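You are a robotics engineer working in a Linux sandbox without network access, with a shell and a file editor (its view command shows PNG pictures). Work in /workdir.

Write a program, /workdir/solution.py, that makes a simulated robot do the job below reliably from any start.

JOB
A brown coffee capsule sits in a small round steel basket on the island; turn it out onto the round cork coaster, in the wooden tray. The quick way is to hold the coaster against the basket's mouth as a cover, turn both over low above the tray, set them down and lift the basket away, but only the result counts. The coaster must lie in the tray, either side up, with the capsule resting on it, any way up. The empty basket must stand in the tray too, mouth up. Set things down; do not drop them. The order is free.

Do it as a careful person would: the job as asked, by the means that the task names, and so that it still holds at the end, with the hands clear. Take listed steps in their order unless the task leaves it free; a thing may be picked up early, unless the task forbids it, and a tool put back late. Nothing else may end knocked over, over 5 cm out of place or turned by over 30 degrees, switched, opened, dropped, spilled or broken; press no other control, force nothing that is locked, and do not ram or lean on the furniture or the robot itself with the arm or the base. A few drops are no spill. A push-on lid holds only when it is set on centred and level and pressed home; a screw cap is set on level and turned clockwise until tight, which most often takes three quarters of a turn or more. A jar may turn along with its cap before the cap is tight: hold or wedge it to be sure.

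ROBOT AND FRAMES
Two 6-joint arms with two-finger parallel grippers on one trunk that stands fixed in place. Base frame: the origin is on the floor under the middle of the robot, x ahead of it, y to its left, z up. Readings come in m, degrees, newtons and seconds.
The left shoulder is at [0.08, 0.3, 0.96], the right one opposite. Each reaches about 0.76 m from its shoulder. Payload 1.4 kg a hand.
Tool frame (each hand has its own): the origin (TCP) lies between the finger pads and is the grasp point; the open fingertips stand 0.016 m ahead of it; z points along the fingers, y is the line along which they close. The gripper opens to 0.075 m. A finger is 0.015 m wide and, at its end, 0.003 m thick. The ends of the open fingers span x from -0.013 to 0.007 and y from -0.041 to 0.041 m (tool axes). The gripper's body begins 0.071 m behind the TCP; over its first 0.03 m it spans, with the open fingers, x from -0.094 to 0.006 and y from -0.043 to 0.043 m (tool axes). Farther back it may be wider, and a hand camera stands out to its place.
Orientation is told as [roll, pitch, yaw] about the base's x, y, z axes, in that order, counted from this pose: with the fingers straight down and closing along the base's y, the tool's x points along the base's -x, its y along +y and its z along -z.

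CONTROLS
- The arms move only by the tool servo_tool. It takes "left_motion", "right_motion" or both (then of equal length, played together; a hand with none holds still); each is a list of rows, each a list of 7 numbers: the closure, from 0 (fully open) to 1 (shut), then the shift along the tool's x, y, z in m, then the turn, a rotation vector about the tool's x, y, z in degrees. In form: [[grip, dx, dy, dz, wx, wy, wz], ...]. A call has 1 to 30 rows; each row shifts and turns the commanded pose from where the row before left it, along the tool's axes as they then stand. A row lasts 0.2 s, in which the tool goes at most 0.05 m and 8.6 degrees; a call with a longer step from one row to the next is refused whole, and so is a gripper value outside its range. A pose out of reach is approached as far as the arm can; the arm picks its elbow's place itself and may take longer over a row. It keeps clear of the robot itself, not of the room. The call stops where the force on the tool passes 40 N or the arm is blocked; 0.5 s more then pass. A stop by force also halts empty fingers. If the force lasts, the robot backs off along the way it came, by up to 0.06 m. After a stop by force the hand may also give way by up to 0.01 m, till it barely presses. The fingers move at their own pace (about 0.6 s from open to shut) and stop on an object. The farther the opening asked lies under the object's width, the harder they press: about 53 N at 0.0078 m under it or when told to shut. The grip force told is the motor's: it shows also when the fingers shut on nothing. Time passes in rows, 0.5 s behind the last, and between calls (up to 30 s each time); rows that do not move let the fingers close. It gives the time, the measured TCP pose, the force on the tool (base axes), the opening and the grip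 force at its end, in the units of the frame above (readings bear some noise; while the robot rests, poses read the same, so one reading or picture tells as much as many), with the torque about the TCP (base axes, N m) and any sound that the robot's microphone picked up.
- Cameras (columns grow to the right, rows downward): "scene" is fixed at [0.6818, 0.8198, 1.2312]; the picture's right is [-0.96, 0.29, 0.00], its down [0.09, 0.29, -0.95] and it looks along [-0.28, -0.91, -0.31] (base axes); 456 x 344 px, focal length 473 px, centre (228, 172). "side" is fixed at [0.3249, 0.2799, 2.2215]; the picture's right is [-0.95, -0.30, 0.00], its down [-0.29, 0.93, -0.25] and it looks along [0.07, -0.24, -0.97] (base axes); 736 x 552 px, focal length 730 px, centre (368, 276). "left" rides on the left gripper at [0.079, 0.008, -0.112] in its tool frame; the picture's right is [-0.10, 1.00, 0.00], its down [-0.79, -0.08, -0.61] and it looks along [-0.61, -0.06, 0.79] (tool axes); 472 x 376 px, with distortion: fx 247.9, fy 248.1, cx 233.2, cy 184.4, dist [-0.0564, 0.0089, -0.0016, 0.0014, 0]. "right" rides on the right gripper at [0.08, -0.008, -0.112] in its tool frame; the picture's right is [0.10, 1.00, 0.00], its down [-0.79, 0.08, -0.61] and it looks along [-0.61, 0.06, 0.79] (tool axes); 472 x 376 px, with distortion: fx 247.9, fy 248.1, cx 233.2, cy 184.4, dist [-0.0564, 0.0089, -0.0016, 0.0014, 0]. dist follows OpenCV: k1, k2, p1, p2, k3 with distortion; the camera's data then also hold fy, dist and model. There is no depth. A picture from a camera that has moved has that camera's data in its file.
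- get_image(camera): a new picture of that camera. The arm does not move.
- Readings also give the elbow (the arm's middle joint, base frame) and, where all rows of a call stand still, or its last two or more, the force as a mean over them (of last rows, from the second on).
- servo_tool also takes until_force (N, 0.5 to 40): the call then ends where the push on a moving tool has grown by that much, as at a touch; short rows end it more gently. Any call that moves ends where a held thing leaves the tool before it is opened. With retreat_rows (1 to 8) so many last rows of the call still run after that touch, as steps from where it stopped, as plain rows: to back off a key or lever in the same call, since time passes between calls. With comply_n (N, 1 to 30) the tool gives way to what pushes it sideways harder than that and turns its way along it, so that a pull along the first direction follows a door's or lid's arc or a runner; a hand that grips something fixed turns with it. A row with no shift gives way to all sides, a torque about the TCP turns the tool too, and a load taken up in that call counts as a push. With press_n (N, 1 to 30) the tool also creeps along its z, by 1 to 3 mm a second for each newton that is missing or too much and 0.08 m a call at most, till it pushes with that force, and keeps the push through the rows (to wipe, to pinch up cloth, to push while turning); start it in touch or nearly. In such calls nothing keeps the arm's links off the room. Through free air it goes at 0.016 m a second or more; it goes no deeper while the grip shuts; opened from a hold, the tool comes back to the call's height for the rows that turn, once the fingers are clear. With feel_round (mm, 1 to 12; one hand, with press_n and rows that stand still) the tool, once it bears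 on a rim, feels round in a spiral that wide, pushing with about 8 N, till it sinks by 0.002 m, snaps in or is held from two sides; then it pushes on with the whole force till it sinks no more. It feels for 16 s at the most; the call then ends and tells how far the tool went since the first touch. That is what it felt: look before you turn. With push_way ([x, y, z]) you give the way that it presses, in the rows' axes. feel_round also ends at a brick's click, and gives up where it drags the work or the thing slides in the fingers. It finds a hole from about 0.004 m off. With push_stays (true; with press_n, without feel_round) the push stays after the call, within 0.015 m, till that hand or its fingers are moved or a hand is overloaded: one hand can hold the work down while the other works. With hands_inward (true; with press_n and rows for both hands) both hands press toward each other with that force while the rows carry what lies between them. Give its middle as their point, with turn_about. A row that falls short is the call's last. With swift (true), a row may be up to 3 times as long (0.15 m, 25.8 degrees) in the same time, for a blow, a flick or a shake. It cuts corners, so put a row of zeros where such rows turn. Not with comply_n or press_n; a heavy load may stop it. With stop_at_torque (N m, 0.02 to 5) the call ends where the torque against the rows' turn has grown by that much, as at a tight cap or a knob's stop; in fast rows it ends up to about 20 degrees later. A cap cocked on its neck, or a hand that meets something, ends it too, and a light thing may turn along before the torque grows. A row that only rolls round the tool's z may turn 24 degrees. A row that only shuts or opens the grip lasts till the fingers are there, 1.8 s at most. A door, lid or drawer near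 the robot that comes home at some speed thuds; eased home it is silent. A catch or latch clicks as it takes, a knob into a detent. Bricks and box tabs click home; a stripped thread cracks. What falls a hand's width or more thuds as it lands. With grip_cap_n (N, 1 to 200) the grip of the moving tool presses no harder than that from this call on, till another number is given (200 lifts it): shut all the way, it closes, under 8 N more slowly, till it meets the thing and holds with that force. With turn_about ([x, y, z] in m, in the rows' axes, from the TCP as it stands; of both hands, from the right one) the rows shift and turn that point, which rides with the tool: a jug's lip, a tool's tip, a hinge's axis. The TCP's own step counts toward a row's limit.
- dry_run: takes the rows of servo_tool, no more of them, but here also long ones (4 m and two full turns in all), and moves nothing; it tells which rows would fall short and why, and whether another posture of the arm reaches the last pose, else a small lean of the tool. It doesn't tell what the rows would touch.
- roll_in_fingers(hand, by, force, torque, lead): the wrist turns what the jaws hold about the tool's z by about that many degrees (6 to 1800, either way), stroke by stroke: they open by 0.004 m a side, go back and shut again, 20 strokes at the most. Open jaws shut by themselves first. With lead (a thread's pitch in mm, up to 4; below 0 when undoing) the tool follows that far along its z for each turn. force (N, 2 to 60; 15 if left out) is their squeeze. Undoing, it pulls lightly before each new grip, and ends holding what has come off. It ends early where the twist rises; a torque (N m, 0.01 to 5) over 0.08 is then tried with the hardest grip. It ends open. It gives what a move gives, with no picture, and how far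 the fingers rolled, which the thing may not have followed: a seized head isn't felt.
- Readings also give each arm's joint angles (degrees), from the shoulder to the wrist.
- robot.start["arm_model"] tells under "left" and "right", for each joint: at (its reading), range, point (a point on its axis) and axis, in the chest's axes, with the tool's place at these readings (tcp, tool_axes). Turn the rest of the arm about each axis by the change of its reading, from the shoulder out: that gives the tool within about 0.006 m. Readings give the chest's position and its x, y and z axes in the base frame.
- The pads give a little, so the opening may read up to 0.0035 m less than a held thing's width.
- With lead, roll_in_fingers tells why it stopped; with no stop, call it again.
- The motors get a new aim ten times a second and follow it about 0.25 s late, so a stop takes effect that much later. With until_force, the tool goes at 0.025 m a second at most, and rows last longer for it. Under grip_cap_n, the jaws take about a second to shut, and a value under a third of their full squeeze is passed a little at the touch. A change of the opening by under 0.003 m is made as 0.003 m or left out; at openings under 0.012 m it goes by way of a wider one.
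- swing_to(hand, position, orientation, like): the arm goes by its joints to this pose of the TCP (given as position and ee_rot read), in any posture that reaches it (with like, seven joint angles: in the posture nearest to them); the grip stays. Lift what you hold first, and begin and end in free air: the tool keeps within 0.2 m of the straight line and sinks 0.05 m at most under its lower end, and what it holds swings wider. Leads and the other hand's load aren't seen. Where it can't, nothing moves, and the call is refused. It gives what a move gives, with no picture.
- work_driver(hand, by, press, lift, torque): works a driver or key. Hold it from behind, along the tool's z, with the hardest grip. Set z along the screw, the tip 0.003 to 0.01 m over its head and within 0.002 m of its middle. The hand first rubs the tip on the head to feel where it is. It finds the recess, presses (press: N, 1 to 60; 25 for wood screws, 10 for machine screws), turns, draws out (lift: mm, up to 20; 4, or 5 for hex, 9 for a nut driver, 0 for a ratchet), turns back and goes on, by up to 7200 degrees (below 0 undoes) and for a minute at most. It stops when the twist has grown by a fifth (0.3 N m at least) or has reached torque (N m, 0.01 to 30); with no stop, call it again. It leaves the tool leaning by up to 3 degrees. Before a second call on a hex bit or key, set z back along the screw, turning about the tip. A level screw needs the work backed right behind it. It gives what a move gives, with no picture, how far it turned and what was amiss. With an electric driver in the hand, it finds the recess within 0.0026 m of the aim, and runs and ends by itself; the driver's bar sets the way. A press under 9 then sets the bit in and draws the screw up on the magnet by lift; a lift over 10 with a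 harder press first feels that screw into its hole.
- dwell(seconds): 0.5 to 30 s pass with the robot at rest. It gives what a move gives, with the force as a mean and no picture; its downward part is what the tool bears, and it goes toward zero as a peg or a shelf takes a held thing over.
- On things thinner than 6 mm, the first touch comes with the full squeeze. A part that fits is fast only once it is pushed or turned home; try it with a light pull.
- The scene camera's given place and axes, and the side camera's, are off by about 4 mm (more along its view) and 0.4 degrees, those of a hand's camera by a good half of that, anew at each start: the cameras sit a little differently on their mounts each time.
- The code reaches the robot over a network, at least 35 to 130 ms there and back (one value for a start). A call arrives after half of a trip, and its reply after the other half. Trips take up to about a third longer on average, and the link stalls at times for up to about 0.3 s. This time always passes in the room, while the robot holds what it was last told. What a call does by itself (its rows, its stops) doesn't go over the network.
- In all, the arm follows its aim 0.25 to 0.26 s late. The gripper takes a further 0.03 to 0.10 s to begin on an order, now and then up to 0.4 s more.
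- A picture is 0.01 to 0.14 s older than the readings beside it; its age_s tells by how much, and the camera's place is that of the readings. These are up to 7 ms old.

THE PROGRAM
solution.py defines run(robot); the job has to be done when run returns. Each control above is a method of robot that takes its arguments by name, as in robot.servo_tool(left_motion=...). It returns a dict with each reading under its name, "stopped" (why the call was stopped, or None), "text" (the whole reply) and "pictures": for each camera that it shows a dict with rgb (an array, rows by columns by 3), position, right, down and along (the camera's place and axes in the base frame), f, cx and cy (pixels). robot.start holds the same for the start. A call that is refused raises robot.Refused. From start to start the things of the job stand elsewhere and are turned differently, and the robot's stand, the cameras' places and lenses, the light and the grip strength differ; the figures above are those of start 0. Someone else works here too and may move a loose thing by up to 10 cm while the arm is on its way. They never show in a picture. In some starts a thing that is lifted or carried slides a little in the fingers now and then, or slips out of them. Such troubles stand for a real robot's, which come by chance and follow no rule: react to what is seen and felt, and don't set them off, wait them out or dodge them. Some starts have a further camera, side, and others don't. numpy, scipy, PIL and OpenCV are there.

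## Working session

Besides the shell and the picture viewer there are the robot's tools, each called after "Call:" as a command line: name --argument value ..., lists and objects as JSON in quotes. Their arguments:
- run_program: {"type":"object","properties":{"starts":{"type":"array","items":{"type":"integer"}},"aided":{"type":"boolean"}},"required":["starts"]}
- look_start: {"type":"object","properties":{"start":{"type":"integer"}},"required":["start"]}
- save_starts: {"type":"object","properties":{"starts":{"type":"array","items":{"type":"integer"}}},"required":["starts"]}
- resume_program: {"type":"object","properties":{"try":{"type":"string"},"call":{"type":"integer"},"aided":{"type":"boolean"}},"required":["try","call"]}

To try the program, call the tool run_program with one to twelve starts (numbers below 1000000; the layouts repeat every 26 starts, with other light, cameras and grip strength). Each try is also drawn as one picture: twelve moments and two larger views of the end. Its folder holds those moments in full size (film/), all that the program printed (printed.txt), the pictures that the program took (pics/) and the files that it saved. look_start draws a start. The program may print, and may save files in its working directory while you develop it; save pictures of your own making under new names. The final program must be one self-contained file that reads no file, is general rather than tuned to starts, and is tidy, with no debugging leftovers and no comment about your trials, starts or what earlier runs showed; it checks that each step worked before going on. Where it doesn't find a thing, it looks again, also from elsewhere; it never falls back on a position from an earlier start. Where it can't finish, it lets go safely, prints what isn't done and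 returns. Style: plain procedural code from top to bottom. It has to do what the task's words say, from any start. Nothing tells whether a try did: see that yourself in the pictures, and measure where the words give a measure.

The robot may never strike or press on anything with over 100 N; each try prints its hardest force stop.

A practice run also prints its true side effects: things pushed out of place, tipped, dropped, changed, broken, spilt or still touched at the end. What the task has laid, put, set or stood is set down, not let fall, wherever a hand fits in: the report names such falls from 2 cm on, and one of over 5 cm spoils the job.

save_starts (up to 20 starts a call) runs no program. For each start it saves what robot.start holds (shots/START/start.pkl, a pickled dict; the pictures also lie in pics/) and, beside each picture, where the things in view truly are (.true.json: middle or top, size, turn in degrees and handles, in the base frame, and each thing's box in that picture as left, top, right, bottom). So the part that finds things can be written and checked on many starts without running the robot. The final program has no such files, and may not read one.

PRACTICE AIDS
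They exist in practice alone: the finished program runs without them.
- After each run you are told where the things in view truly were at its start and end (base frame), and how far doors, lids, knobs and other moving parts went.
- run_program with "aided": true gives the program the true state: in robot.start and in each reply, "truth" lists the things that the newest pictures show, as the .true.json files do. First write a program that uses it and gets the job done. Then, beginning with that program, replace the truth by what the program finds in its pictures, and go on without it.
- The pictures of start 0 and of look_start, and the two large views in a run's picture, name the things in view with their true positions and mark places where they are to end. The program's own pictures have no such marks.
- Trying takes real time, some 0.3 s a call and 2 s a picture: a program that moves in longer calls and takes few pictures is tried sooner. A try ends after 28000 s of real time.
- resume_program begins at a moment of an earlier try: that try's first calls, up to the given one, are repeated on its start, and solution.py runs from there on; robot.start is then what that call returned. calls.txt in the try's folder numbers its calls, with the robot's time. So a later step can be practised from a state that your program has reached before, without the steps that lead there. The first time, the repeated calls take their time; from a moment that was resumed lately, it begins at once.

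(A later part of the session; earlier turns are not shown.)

View /workdir/v/m1.png

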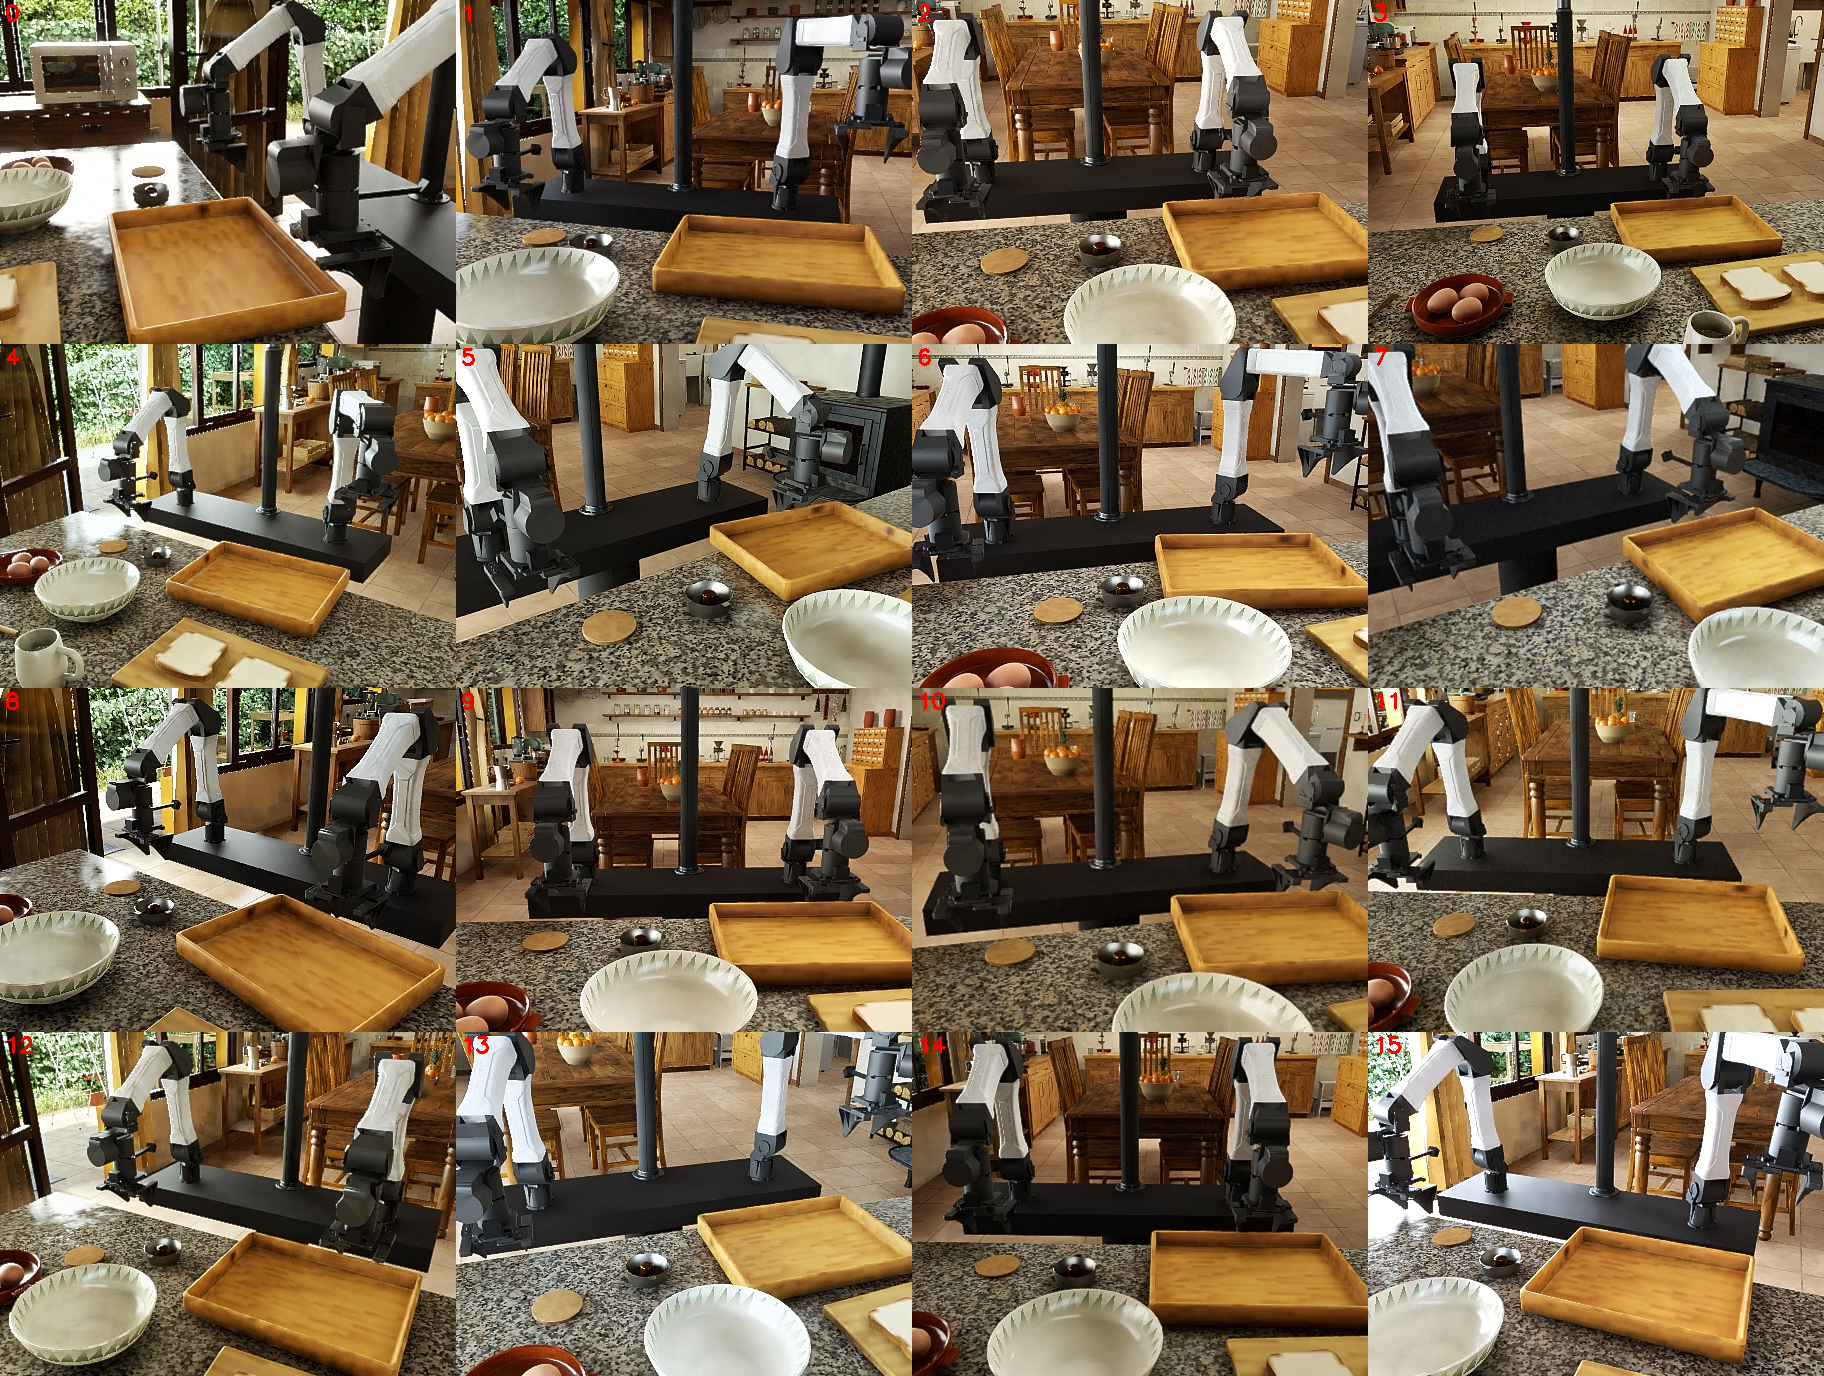

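View /workdir/v/m2.png

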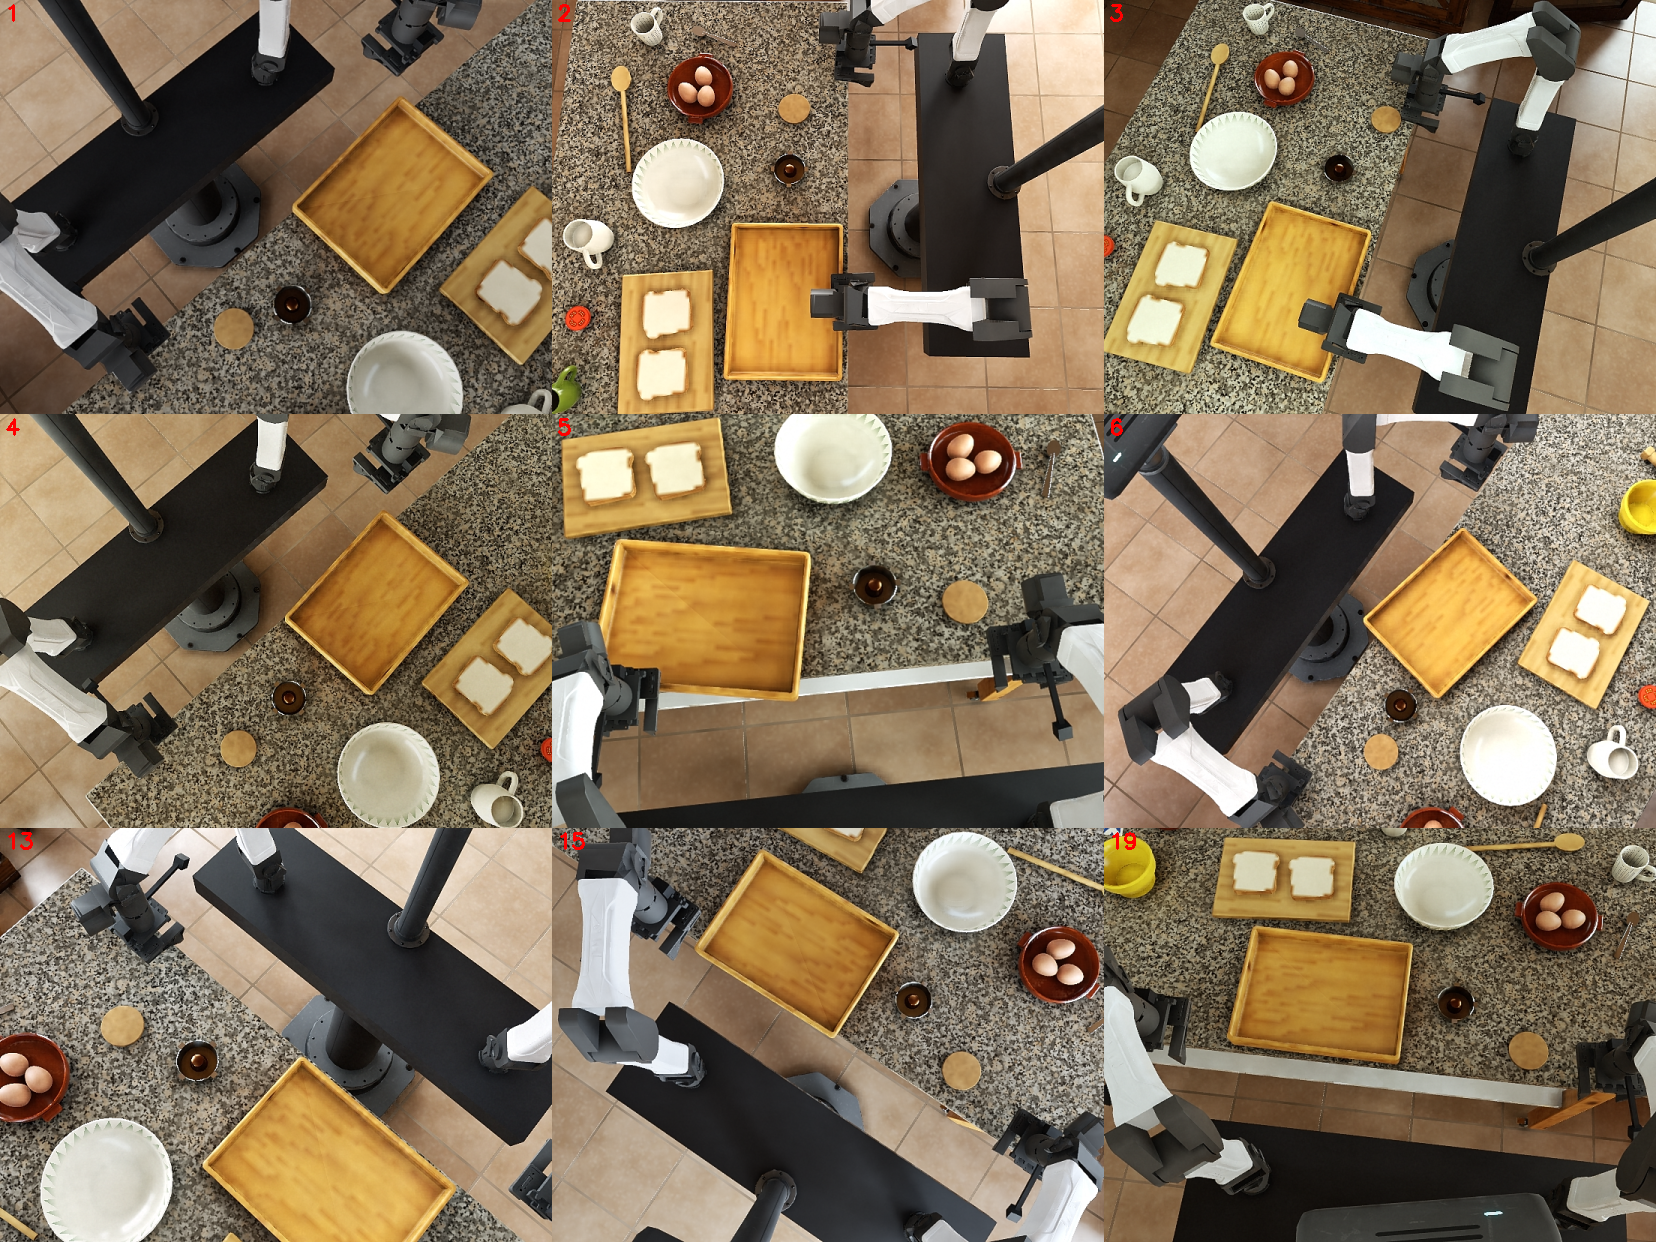

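```bash
cd /workdir; cat > cam.py <<'E'
import pickle,cv2,numpy as np,json,glob
def proj(p,X):
    X=np.asarray(X,float); d=X-np.asarray(p['position'])
    z=d@np.asarray(p['along']); x=d@np.asarray(p['right'])/z; y=d@np.asarray(p['down'])/z
    if 'dist' in p:
        k1,k2,p1,p2,k3=p['dist']; r2=x*x+y*y; r=1+k1*r2+k2*r2*r2+k3*r2**3
        x,y=x*r+2*p1*x*y+p2*(r2+2*x*x), y*r+p1*(r2+2*y*y)+2*p2*x*y
    return np.stack([p['f']*x+p['cx'],p.get('fy',p['f'])*y+p['cy']],-1)
def rect(p,c,z,half,res):
    g=np.arange(-half,half,res)
    # image up = +x, image left=+y
    X,Y=np.meshgrid(c[0]-g,c[1]-g,indexing='ij')
    uv=proj(p,np.stack([X,Y,X*0+z],-1)).astype(np.float32)
    return cv2.remap(p['rgb'],uv[...,0],uv[...,1],cv2.INTER_CUBIC)
def load(s):
    d=pickle.load(open(f'shots/{s}/start.pkl','rb')); th={}
    for f in glob.glob(f'shots/{s}/pics/*.true.json'):
        for t in json.load(open(f))['things']:
            th[t['name']+('T' if 'top' in t else '')]=t
    return d,th
E
cat > z.py <<'E'
from cam import *
rows=[]
for s in [5,13,7]:
    d,th=load(s); r=[]
    for cam,n,z in [('side','moka basket',.902),('side','cork coaster',.882),('scene','moka basket',.902),('scene','cork coaster',.882)]:
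        im=rect(d['pictures'][cam],th[n]['centre'],z,.06,.0003)[...,::-1].copy()
        for rr in (.03,.04): cv2.circle(im,(200,200),int(rr/.0003),(0,255,0),1)
        r.append(im)
    rows.append(np.hstack(r))
cv2.imwrite('v/z.png',np.vstack(rows))
E
python3 z.py
```

```text
(no output)
```

View /workdir/v/z.png

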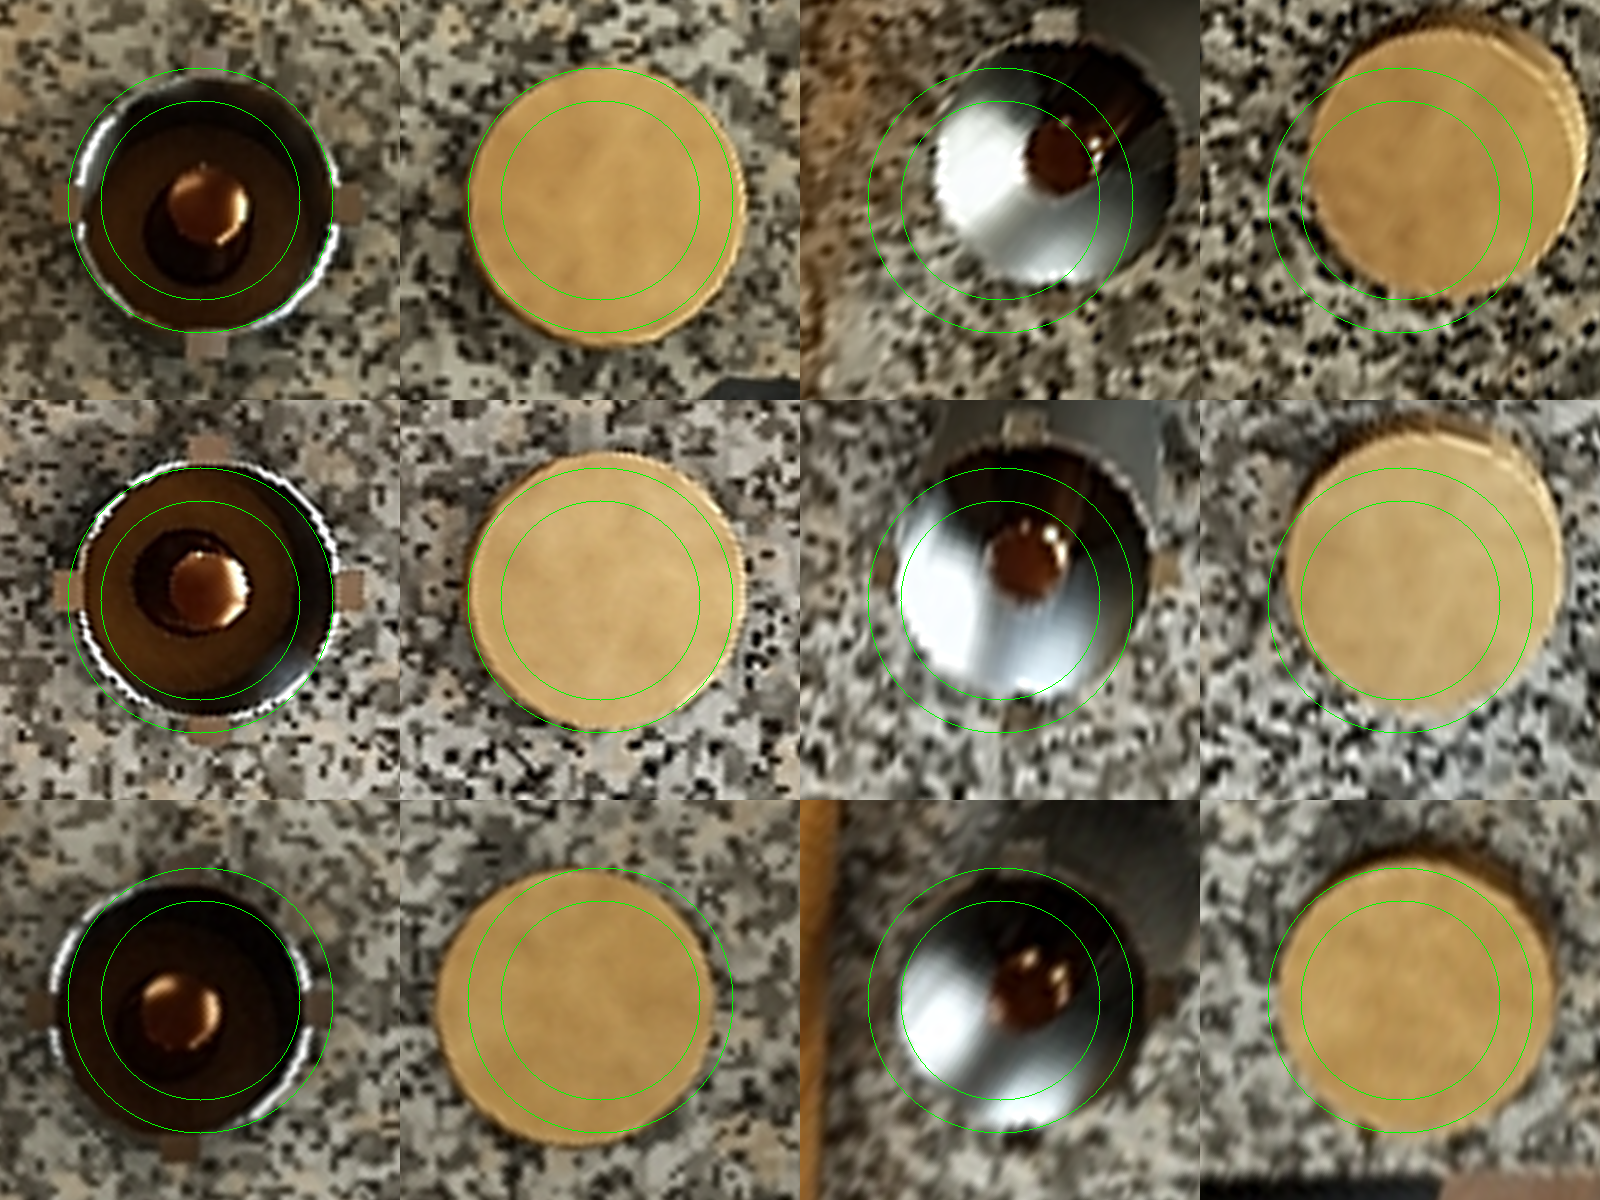

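```bash
cd /workdir; cat > kin.py <<'E'
import numpy as np
from scipy.spatial.transform import Rotation as Rot
from scipy.optimize import least_squares
R0=np.diag([-1.,1,-1])
def ori(yaw,lean,roll=0): return Rot.from_euler('xyz',[roll,-lean,yaw],degrees=True).as_matrix()@R0
def fk(m,q):
    R=np.eye(3);t=np.zeros(3)
    for i in range(7):
        a=np.array(m['axis'][i]); 
        if np.linalg.norm(a)<.5: continue
        r=Rot.from_rotvec(a/np.linalg.norm(a)*np.radians(q[i]-m['at'][i])).as_matrix(); p=np.array(m['point'][i])
        t=t+R@(p-r@p); R=R@r
    return R@np.array(m['tcp'])+t+[0,0,.96], R@np.array(m['tool_axes']).T
def ik(m,p,R,q0=None):
    idx=[0,1,3,4,5,6]; rg=np.array(m['range'])[idx]
    q0=np.array(m['at'] if q0 is None else q0)
    def f(x):
        q=np.zeros(7);q[idx]=x; a,b=fk(m,q)
        return np.r_[a-p,0.2*Rot.from_matrix(b@R.T).as_rotvec()]
    s=least_squares(f,q0[idx],bounds=(rg[:,0],rg[:,1]),x_scale=50)
    q=np.zeros(7);q[idx]=s.x
    return q,np.linalg.norm(s.fun)
E
cat > r.py <<'E'
from kin import *; from cam import *
d,th=load(0); m=d['arm_model']['right']
for lean in (-10,0,10,20,25,30,35,40,45):
    out=[]
    for r in np.arange(.25,.72,.01):
        q,e=ik(m,np.array([.06+r,-.3,.895]),ori(0,lean))
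        if e<1e-3: out.append((round(r,2),q.round(0)))
    print(lean,out[0],out[-1])
for s in range(26):
    d,th=load(s); t=th['wooden tray']; c=np.array(th['cork coaster']['centre'][:2]); b=np.array(th['moka basket']['centre'][:2])
    a=np.radians((t['yaw']+180)%180-90); ex=np.array([np.cos(a),np.sin(a)]); ey=np.array([-ex[1],ex[0]])
    cor=np.array(t['centre'][:2])-ex*(.12-.055)-ey*(.165-.055)
    R=np.array([.06,-.3]);L=np.array([.06,.3]); n=np.linalg.norm
    print(s,'coaster R %.2f L %.2f | basket R %.2f L %.2f | corner R %.2f L %.2f'%(n(c-R),n(c-L),n(b-R),n(b-L),n(cor-R),n(cor-L)),cor.round(2),'edge',round(b[0]-.135,3))
E
python3 r.py
```

```text
-10 (np.float64(0.25), array([ -0.,  17.,   0., 107.,  66.,  90.,   0.])) (np.float64(0.4), array([-0., 54.,  0., 48., 88., 90.,  0.]))
0 (np.float64(0.25), array([ -0.,   8.,   0., 116.,  56.,  90.,   0.])) (np.float64(0.45), array([-0., 58.,  0., 37., 85., 90.,  0.]))
10 (np.float64(0.25), array([  0.,  -1.,   0., 125.,  47.,  90.,   0.])) (np.float64(0.5), array([-0., 64.,  0., 24., 81., 90.,  0.]))
20 (np.float64(0.25), array([  0., -11.,   0., 134.,  37.,  90.,   0.])) (np.float64(0.54), array([-0., 61.,  0., 31., 68., 90.,  0.]))
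25 (np.float64(0.25), array([  0., -15.,   0., 138.,  32.,  90.,   0.])) (np.float64(0.57), array([-0., 71.,  0., 14., 70., 90.,  0.]))
30 (np.float64(0.25), array([  0., -20.,   0., 143.,  27.,  90.,   0.])) (np.float64(0.59), array([-0., 68.,  0., 21., 61., 90.,  0.]))
35 (np.float64(0.25), array([  0., -25.,   0., 148.,  22.,  90.,   0.])) (np.float64(0.61), array([-0., 66.,  0., 27., 52., 90.,  0.]))
40 (np.float64(0.25), array([  0., -29.,   0., 152.,  17.,  90.,   0.])) (np.float64(0.63), array([-0., 65.,  0., 30., 45., 90.,  0.]))
45 (np.float64(0.25), array([  0., -34.,   0., 157.,  12.,  90.,   0.])) (np.float64(0.65), array([-0., 66.,  0., 32., 37., 90.,  0.]))
0 coaster R 0.48 L 0.78 | basket R 0.53 L 0.65 | corner R 0.55 L 0.45 [0.46 0.09] edge 0.425
1 coaster R 0.44 L 0.60 | basket R 0.53 L 0.55 | corner R 0.61 L 0.38 [0.42 0.19] edge 0.375
2 coaster R 0.46 L 0.66 | basket R 0.53 L 0.55 | corner R 0.62 L 0.40 [0.44 0.19] edge 0.375
3 coaster R 0.38 L 0.67 | basket R 0.51 L 0.58 | corner R 0.58 L 0.42 [0.44 0.14] edge 0.375
4 coaster R 0.47 L 0.67 | basket R 0.53 L 0.55 | corner R 0.60 L 0.39 [0.43 0.17] edge 0.375
5 coaster R 0.41 L 0.67 | basket R 0.51 L 0.58 | corner R 0.56 L 0.37 [0.4  0.14] edge 0.375
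6 coaster R 0.44 L 0.65 | basket R 0.46 L 0.54 | corner R 0.49 L 0.35 [0.34 0.1 ] edge 0.325
7 coaster R 0.43 L 0.65 | basket R 0.57 L 0.59 | corner R 0.59 L 0.43 [0.46 0.14] edge 0.425
8 coaster R 0.47 L 0.66 | basket R 0.57 L 0.59 | corner R 0.64 L 0.39 [0.44 0.21] edge 0.425
9 coaster R 0.42 L 0.73 | basket R 0.48 L 0.62 | corner R 0.55 L 0.44 [0.44 0.09] edge 0.375
10 coaster R 0.37 L 0.66 | basket R 0.51 L 0.58 | corner R 0.55 L 0.39 [0.41 0.13] edge 0.375
11 coaster R 0.40 L 0.65 | basket R 0.46 L 0.54 | corner R 0.54 L 0.32 [0.35 0.16] edge 0.325
12 coaster R 0.54 L 0.74 | basket R 0.51 L 0.58 | corner R 0.58 L 0.42 [0.44 0.14] edge 0.375
13 coaster R 0.45 L 0.73 | basket R 0.44 L 0.58 | corner R 0.51 L 0.40 [0.4  0.09] edge 0.325
14 coaster R 0.42 L 0.67 | basket R 0.51 L 0.58 | corner R 0.58 L 0.42 [0.44 0.14] edge 0.375
15 coaster R 0.35 L 0.59 | basket R 0.49 L 0.51 | corner R 0.54 L 0.34 [0.36 0.15] edge 0.325
16 coaster R 0.53 L 0.76 | basket R 0.55 L 0.62 | corner R 0.57 L 0.43 [0.45 0.12] edge 0.425
17 coaster R 0.42 L 0.68 | basket R 0.51 L 0.58 | corner R 0.58 L 0.42 [0.44 0.14] edge 0.375
18 coaster R 0.53 L 0.75 | basket R 0.51 L 0.58 | corner R 0.55 L 0.43 [0.44 0.1 ] edge 0.375
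19 coaster R 0.32 L 0.62 | basket R 0.46 L 0.54 | corner R 0.52 L 0.38 [0.39 0.11] edge 0.325
20 coaster R 0.51 L 0.77 | basket R 0.48 L 0.62 | corner R 0.55 L 0.44 [0.44 0.09] edge 0.375
21 coaster R 0.43 L 0.65 | basket R 0.51 L 0.58 | corner R 0.55 L 0.40 [0.42 0.11] edge 0.375
22 coaster R 0.49 L 0.74 | basket R 0.51 L 0.58 | corner R 0.59 L 0.37 [0.41 0.17] edge 0.375
23 coaster R 0.44 L 0.67 | basket R 0.51 L 0.58 | corner R 0.58 L 0.40 [0.43 0.14] edge 0.375
24 coaster R 0.50 L 0.72 | basket R 0.51 L 0.58 | corner R 0.57 L 0.38 [0.41 0.15] edge 0.375
25 coaster R 0.37 L 0.68 | basket R 0.48 L 0.62 | corner R 0.55 L 0.44 [0.44 0.09] edge 0.375
```

```bash
cd /workdir; cat > base.py <<'E'
import numpy as np, cv2, pickle
from scipy.spatial.transform import Rotation as Rot
np.set_printoptions(precision=4,suppress=True,linewidth=160)
R0=np.diag([-1.,1,-1])
S={}
def ori(yaw,lean,roll=0): return Rot.from_euler('xyz',[roll,-lean,yaw],degrees=True).as_matrix()@R0
def pose(r,h): return np.array(r[h+'_position']), Rot.from_euler('xyz',r[h+'_ee_rot'],degrees=True).as_matrix()@R0
def init(robot):
    S['r']=robot.start; S['log']=[]
    for h in('left','right'):
        S[h]=pose(robot.start,h); S['g'+h]=0.
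def show(tag,h):
    r=S['r']; p,R=pose(r,h); cp,cR=S[h]
    print(f"{tag:10s} t={r['time_s']:.1f} p={p} rot={r[h+'_ee_rot']} err={(p-cp)*1000} rerr={Rot.from_matrix(R@cR.T).as_rotvec(degrees=True).round(1)} F={r[h+'_contact_force']} M={r[h+'_moment']} w={r[h+'_width']} gf={r[h+'_gripper_force']} q={r[h+'_joint angles']} stop={r['stopped']}")
def move(robot,h,p=None,R=None,g=None,step=.03,turn=7,tail=0,tag='move',**kw):
    p0,Ra=S[h]; p=p0 if p is None else np.array(p,float); R=Ra if R is None else R
    if g is not None: S['g'+h]=g
    w=Rot.from_matrix(Ra.T@R).as_rotvec(degrees=True)
    n=int(max(1,np.ceil(np.linalg.norm(p-p0)/step),np.ceil(np.linalg.norm(w)/turn)))
    rows=[];Rc=Ra
    for i in range(n):
        rows.append([S['g'+h],*map(float,Rc.T@(p-p0)/n),*map(float,w/n)]); Rc=Rc@Rot.from_rotvec(w/n,degrees=True).as_matrix()
    rows+=[[S['g'+h],0,0,0,0,0,0]]*tail
    for i in range(0,len(rows),30):
        S['r']=robot.servo_tool(**{h+'_motion':rows[i:i+30]},**kw)
        if S['r']['stopped']: break
    S[h]=(p,R); show(tag,h)
    if S['r']['stopped']: S[h]=pose(S['r'],h)
    return S['r']
def snap(robot,c,tag=''):
    r=robot.get_image(camera=c); S['log'].append((tag,c,r)); pickle.dump(S['log'],open('log.pkl','wb')); return r
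def things(r): return {t['name']+('T' if 'top' in t else ''):t for t in (r['truth']['things'] if isinstance(r['truth'],dict) else r['truth'])}
E
cat > e1.py <<'E'
def run(robot):
    init(robot); h='right'
    T=things(robot.start); c=np.array(T['cork coaster']['centre'])
    yaw=np.degrees(np.arctan2(c[1]+.3,c[0]-.06)); u=np.array([np.cos(np.radians(yaw)),np.sin(np.radians(yaw)),0])
    r=move(robot,h,S[h][0]+[0,0,.12]); print(r['text']); print(r.keys(), r['pictures'].keys())
    move(robot,h,tail=2)
    move(robot,h,tail=2)
    R=ori(yaw,10); g=c-u*.03
    move(robot,h,g+[0,0,.12],R); r=snap(robot,h); print(r['text']); print(r['truth'])
    move(robot,h,g+[0,0,.06]); snap(robot,h); snap(robot,'scene'); snap(robot,'side')
    move(robot,h,g+[0,0,.035]); snap(robot,h)
    r=move(robot,h,g+[0,0,-.005],step=.004,until_force=5); print(r['text']); snap(robot,h); snap(robot,'scene')
    move(robot,h,tail=2)
    move(robot,h,g=1,tail=6,grip_cap_n=15); snap(robot,h)
    move(robot,h,S[h][0]+[0,0,.04],step=.01); snap(robot,h); snap(robot,'scene')
E
cat base.py e1.py > solution.py
```

```text
(no output)
```

Call:
run_program --starts '[3]' --aided true

```text
start 3: the program ran to its end; ended at 20 s after 20 calls; force stops 0; side effects: none; picture: runs/003_start3/film.png
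truly, at the start (base frame, m): cork coaster middle [0.438, -0.258, 0.878], turned -38.0 degrees; wooden tray top [0.51, 0.25, 0.884], turned -90.0 degrees; coffee capsule middle [0.51, -0.07, 0.892], turned -90.0 degrees; moka basket middle [0.51, -0.07, 0.888], turned -90.0 degrees; wooden tray middle [0.51, 0.25, 0.895], turned -90.0 degrees; egg middle [0.733, -0.267, 0.9], turned 167.0 degrees; egg middle [0.745, -0.323, 0.9], turned 157.0 degrees; earthenware dish middle [0.75, -0.29, 0.891], turned 85.0 degrees
truly, at the end (base frame, m): cork coaster middle [0.458, -0.255, 0.878], turned -37.0 degrees; wooden tray top [0.51, 0.25, 0.884], turned -90.0 degrees; coffee capsule middle [0.51, -0.07, 0.892], turned -90.0 degrees; moka basket middle [0.51, -0.07, 0.888], turned -90.0 degrees; wooden tray middle [0.51, 0.25, 0.895], turned -90.0 degrees; egg middle [0.733, -0.267, 0.9], turned 167.0 degrees; egg middle [0.745, -0.323, 0.9], turned 157.0 degrees; earthenware dish middle [0.75, -0.29, 0.891], turned 85.0 degrees; egg middle [0.782, -0.275, 0.901], turned -50.0 degrees; teaspoon middle [0.73, -0.45, 0.877], turned -21.0 degrees; wide mixing bowl middle [0.77, -0.02, 0.913], turned -90.0 degrees
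, 'size': [0.22, 0.22, 0.077], 'yaw': -90.0, 'tilt': 0, 'foot_top_z': [0.875, 0.952]}]
move       t=6.5 p=[ 0.4081 -0.2621  0.9401] rot=[0.0, -10.4, 6.2] err=[-0.0835 -0.7871  2.1   ] rerr=[ 0.  -0.4 -0.1] F=[2.2, 0.1, 0.9] M=[0.01, 0.09, -0.02] w=0.075 gf=0.0 q=[6.2, 17.5, 0.0, 92.6, 59.6, 90.0, 0.0] stop=None
move       t=7.6 p=[ 0.4093 -0.2618  0.916 ] rot=[0.0, -10.5, 6.2] err=[ 1.1165 -0.4871  3.    ] rerr=[ 0.1 -0.5 -0.1] F=[3.2, 1.3, 1.8] M=[0.04, 0.1, -0.05] w=0.075 gf=0.0 q=[6.2, 18.5, 0.0, 96.7, 54.3, 90.0, 0.0] stop=None
move       t=10.3 p=[ 0.4084 -0.2611  0.8905] rot=[0.0, -10.5, 6.3] err=[ 0.2165  0.2129 17.5   ] rerr=[ 0.1 -0.5 -0. ] F=[2.3, 0.2, 0.6] M=[-0.04, 0.06, -0.04] w=0.075 gf=0.0 q=[6.4, 19.7, 0.0, 101.1, 48.7, 90.0, 0.1] stop=stopped in row 10 (right hand): the force on the tool changed by as much as was asked; the commanded pose now lies on the row's line, as far along as the tool got
time_s: 10.3
left_position: [0.3059, 0.3, 0.8846]
left_ee_rot: [0.4, -0.1, -0.5]
left_contact_force: [0.0, -0.3, -0.5]
left_moment: [0.02, 0.01, -0.02]
left_width: 0.075
left_gripper_force: 0.0
left_joint angles: [0.3, 7.9, 0.0, 118.4, 53.6, 90.4, -0.2]
left_elbow: [0.1161, 0.3001, 1.221]
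right_position: [0.4084, -0.2611, 0.8905]
right_ee_rot: [0.0, -10.5, 6.3]
right_contact_force: [2.3, 0.2, 0.6]
right_moment: [-0.04, 0.06, -0.04]
right_width: 0.075
right_gripper_force: 0.0
right_joint angles: [6.4, 19.7, 0.0, 101.1, 48.7, 90.0, 0.1]
right_elbow: [0.1679, -0.2881, 1.2089]
right joints allow a turn about the tool's z of: [120.0, -120.0]
chest position: [-0.0, -0.0001, 0.9601]
chest axes: [[1.0, 0.0, 0.0], [0.0, 1.0, 0.0], [0.0, 0.0, 1.0]]
stopped in row 10 (right hand): the force on the tool changed by as much as was asked; the commanded pose now lies on the row's line, as far along as the tool got
move       t=11.7 p=[ 0.4078 -0.2614  0.8905] rot=[0.0, -10.3, 6.3] err=[-0.6 -0.3  0. ] rerr=[-0.   0.2 -0. ] F=[-1.1, -0.2, -0.1] M=[-0.02, -0.05, 0.03] w=0.075 gf=0.0 q=[6.3, 19.7, 0.0, 101.0, 48.9, 90.0, 0.1] stop=None
move       t=18.3 p=[ 0.407  -0.2609  0.8908] rot=[0.0, -10.1, 6.3] err=[-1.4  0.2  0.3] rerr=[-0.   0.4 -0. ] F=[0.3, -0.5, 0.6] M=[-0.01, -0.03, 0.01] w=0.0002 gf=0.1 q=[6.4, 19.7, 0.0, 101.0, 49.2, 90.0, 0.1] stop=None
move       t=20.0 p=[ 0.4069 -0.2623  0.9232] rot=[0.0, -9.2, 6.2] err=[-1.5 -1.2 -7.3] rerr=[-0.1  1.3 -0.1] F=[-1.0, 0.3, -2.1] M=[0.0, -0.07, 0.0] w=0.0002 gf=0.1 q=[6.2, 18.9, 0.0, 94.5, 57.4, 90.0, 0.1] stop=None
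```

```bash
cd /workdir; ls runs/003_start3 runs/003_start3/*/; cut -c1-330 runs/003_start3/printed.txt | head -70; cat runs/003_start3/calls.txt | cut -c1-150
```

```text
runs/003_start3:
calls.txt
film
film.png
log.pkl
pics
printed.txt
solution.py

runs/003_start3/film/:
00_0s.png
01_5s.png
02_5s.png
03_7s.png
04_7s.png
05_10s.png
06_10s.png
07_18s.png
08_18s.png
09_20s.png
10_20s.png
11_20s.png

runs/003_start3/pics/:
000_left.json
000_left.png
000_right.json
000_right.png
000_scene.json
000_scene.png
000_side.json
000_side.png
006_right.json
006_right.png
008_right.json
008_right.png
009_scene.json
009_scene.png
010_side.json
010_side.png
012_right.json
012_right.png
014_right.json
014_right.png
015_scene.json
015_scene.png
019_right.json
019_right.png
021_right.json
021_right.png
022_scene.json
022_scene.png
move       t=1.4 p=[ 0.3049 -0.3005  0.9982] rot=[-0.3, 1.0, 0.2] err=[ 1.  -0.5 -5.9] rerr=[-0.   0.5 -0.1] F=[-1.8, 0.5, -2.7] M=[-0.02, -0.07, -0.02] w=0.075 gf=0.0 q=[0.1, 4.7, 0.0, 95.8, 80.6, 90.3, -0.1] stop=None
time_s: 1.4
left_position: [0.3059, 0.3, 0.8846]
left_ee_rot: [0.4, -0.1, -0.5]
left_contact_force: [0.0, 0.3, -0.6]
left_moment: [0.0, 0.0, -0.01]
left_width: 0.075
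left_gripper_force: 0.1
left_joint angles: [0.3, 7.9, 0.0, 118.4, 53.6, 90.4, -0.2]
left_elbow: [0.1161, 0.3001, 1.221]
right_position: [0.3049, -0.3005, 0.9982]
right_ee_rot: [-0.3, 1.0, 0.2]
right_contact_force: [-1.8, 0.5, -2.7]
right_moment: [-0.02, -0.07, -0.02]
right_width: 0.075
right_gripper_force: 0.0
right_joint angles: [0.1, 4.7, 0.0, 95.8, 80.6, 90.3, -0.1]
right_elbow: [0.1024, -0.2999, 1.2231]
right joints allow a turn about the tool's z of: [120.0, -120.0]
chest position: [-0.0, -0.0001, 0.9601]
chest axes: [[1.0, 0.0, 0.0], [0.0, 1.0, 0.0], [0.0, 0.0, 1.0]]
dict_keys(['stopped', 'text', 'time_s', 'left_position', 'left_ee_rot', 'left_contact_force', 'left_moment', 'left_width', 'left_gripper_force', 'left_joint angles', 'left_elbow', 'right_position', 'right_ee_rot', 'right_contact_force', 'right_moment', 'right_width', 'right_gripper_force', 'right_joint angles', 'right_elbow', "r
move       t=2.6 p=[ 0.305  -0.3005  0.9983] rot=[-0.3, 1.0, 0.2] err=[ 1.1 -0.5 -5.8] rerr=[-0.   0.5 -0.1] F=[-0.2, 1.4, -1.8] M=[0.02, -0.05, -0.03] w=0.075 gf=0.1 q=[0.1, 4.7, 0.0, 95.8, 80.6, 90.3, -0.1] stop=None
move       t=3.8 p=[ 0.3051 -0.3006  0.9983] rot=[-0.3, 1.0, 0.2] err=[ 1.2 -0.6 -5.8] rerr=[-0.   0.5 -0.1] F=[0.0, -0.7, -1.9] M=[-0.01, -0.04, -0.02] w=0.075 gf=0.1 q=[0.1, 4.7, 0.0, 95.8, 80.6, 90.3, -0.1] stop=None
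move       t=5.2 p=[ 0.4056 -0.2623  0.9967] rot=[-0.1, -9.7, 6.2] err=[-2.5835 -0.9871 -1.3   ] rerr=[-0.1  0.3 -0.2] F=[-7.7, -1.4, -3.9] M=[0.05, 0.02, -0.05] w=0.075 gf=0.1 q=[6.2, 17.6, 0.0, 79.5, 73.2, 90.1, 0.1] stop=None
taken
[{'name': 'cork coaster', 'centre': [0.438, -0.258, 0.878], 'size': [0.084, 0.084, 0.007], 'yaw': -38.0, 'tilt': 0, 'foot_top_z': [0.875, 0.882]}, {'name': 'wooden tray', 'top': [0.51, 0.25, 0.884], 'size': [0.33, 0.24], 'yaw': -90.0}, {'name': 'coffee capsule', 'centre': [0.51, -0.07, 0.892], 'size': [0.034, 0.034, 0.026], 'yaw
move       t=6.5 p=[ 0.4081 -0.2621  0.9401] rot=[0.0, -10.4, 6.2] err=[-0.0835 -0.7871  2.1   ] rerr=[ 0.  -0.4 -0.1] F=[2.2, 0.1, 0.9] M=[0.01, 0.09, -0.02] w=0.075 gf=0.0 q=[6.2, 17.5, 0.0, 92.6, 59.6, 90.0, 0.0] stop=None
move       t=7.6 p=[ 0.4093 -0.2618  0.916 ] rot=[0.0, -10.5, 6.2] err=[ 1.1165 -0.4871  3.    ] rerr=[ 0.1 -0.5 -0.1] F=[3.2, 1.3, 1.8] M=[0.04, 0.1, -0.05] w=0.075 gf=0.0 q=[6.2, 18.5, 0.0, 96.7, 54.3, 90.0, 0.0] stop=None
move       t=10.3 p=[ 0.4084 -0.2611  0.8905] rot=[0.0, -10.5, 6.3] err=[ 0.2165  0.2129 17.5   ] rerr=[ 0.1 -0.5 -0. ] F=[2.3, 0.2, 0.6] M=[-0.04, 0.06, -0.04] w=0.075 gf=0.0 q=[6.4, 19.7, 0.0, 101.1, 48.7, 90.0, 0.1] stop=stopped in row 10 (right hand): the force on the tool changed by as much as was asked; the commanded pose 
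time_s: 10.3
left_position: [0.3059, 0.3, 0.8846]
left_ee_rot: [0.4, -0.1, -0.5]
left_contact_force: [0.0, -0.3, -0.5]
left_moment: [0.02, 0.01, -0.02]
left_width: 0.075
left_gripper_force: 0.0
left_joint angles: [0.3, 7.9, 0.0, 118.4, 53.6, 90.4, -0.2]
left_elbow: [0.1161, 0.3001, 1.221]
right_position: [0.4084, -0.2611, 0.8905]
right_ee_rot: [0.0, -10.5, 6.3]
right_contact_force: [2.3, 0.2, 0.6]
right_moment: [-0.04, 0.06, -0.04]
right_width: 0.075
right_gripper_force: 0.0
right_joint angles: [6.4, 19.7, 0.0, 101.1, 48.7, 90.0, 0.1]
right_elbow: [0.1679, -0.2881, 1.2089]
right joints allow a turn about the tool's z of: [120.0, -120.0]
chest position: [-0.0, -0.0001, 0.9601]
chest axes: [[1.0, 0.0, 0.0], [0.0, 1.0, 0.0], [0.0, 0.0, 1.0]]
stopped in row 10 (right hand): the force on the tool changed by as much as was asked; the commanded pose now lies on the row's line, as far along as the tool got
move       t=11.7 p=[ 0.4078 -0.2614  0.8905] rot=[0.0, -10.3, 6.3] err=[-0.6 -0.3  0. ] rerr=[-0.   0.2 -0. ] F=[-1.1, -0.2, -0.1] M=[-0.02, -0.05, 0.03] w=0.075 gf=0.0 q=[6.3, 19.7, 0.0, 101.0, 48.9, 90.0, 0.1] stop=None
move       t=18.3 p=[ 0.407  -0.2609  0.8908] rot=[0.0, -10.1, 6.3] err=[-1.4  0.2  0.3] rerr=[-0.   0.4 -0. ] F=[0.3, -0.5, 0.6] M=[-0.01, -0.03, 0.01] w=0.0002 gf=0.1 q=[6.4, 19.7, 0.0, 101.0, 49.2, 90.0, 0.1] stop=None
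move       t=20.0 p=[ 0.4069 -0.2623  0.9232] rot=[0.0, -9.2, 6.2] err=[-1.5 -1.2 -7.3] rerr=[-0.1  1.3 -0.1] F=[-1.0, 0.3, -2.1] M=[0.0, -0.07, 0.0] w=0.0002 gf=0.1 q=[6.2, 18.9, 0.0, 94.5, 57.4, 90.0, 0.1] stop=None
1 1.4 s servo_tool
2 2.6 s servo_tool
3 3.8 s servo_tool
4 5.2 s servo_tool
5 5.3 s get_image
6 6.5 s servo_tool
7 6.6 s get_image
8 6.7 s get_image
9 6.8 s get_image
10 7.6 s servo_tool
11 7.7 s get_image
12 10.3 s servo_tool
13 10.4 s get_image
14 10.5 s get_image
15 11.7 s servo_tool
16 18.3 s servo_tool
17 18.4 s get_image
18 20.0 s servo_tool
19 20.1 s get_image
20 20.2 s get_image
```

View /workdir/runs/003_start3/film.png

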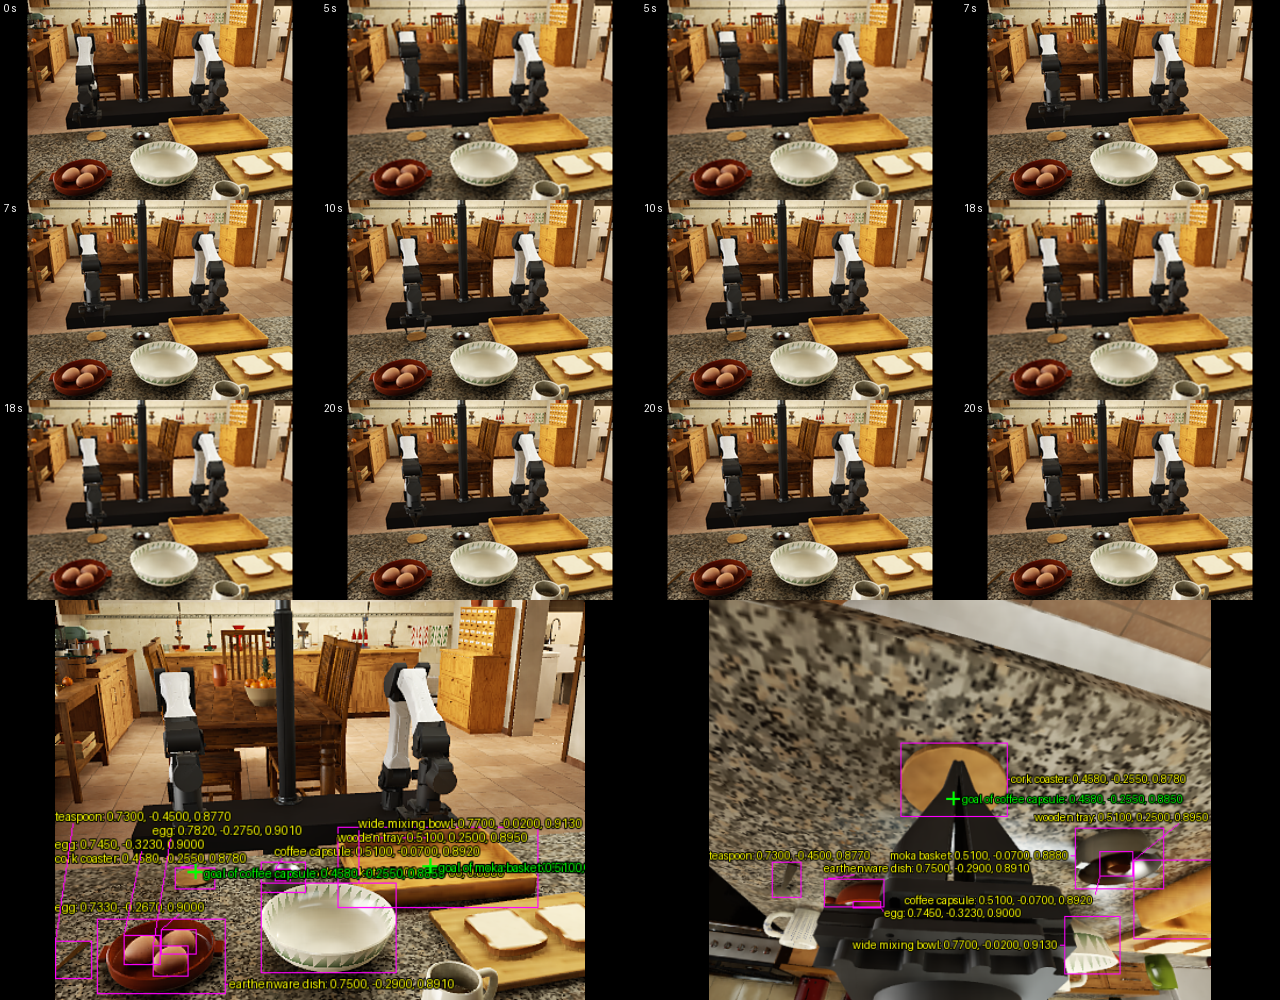

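```bash
cd /workdir; cat > tile.py <<'E'
import cv2,sys,numpy as np,os
out=sys.argv[1]; n=int(sys.argv[2]); sc=float(sys.argv[3]); ims=[]
for f in sys.argv[4:]:
    im=cv2.imread(f); im=cv2.resize(im,(int(472*sc),int(376*sc)),interpolation=cv2.INTER_CUBIC if sc>1 else cv2.INTER_AREA)
    cv2.putText(im,os.path.basename(f)[:-4],(5,18),0,0.55,(0,0,255),2); ims.append(im)
while len(ims)%n: ims.append(ims[0]*0)
cv2.imwrite(out,np.vstack([np.hstack(ims[i:i+n]) for i in range(0,len(ims),n)]))
E
python3 tile.py v/t.png 3 1.2 runs/003_start3/pics/0{06,08,12,14,19,21}_right.png
```

```text
(no output)
```

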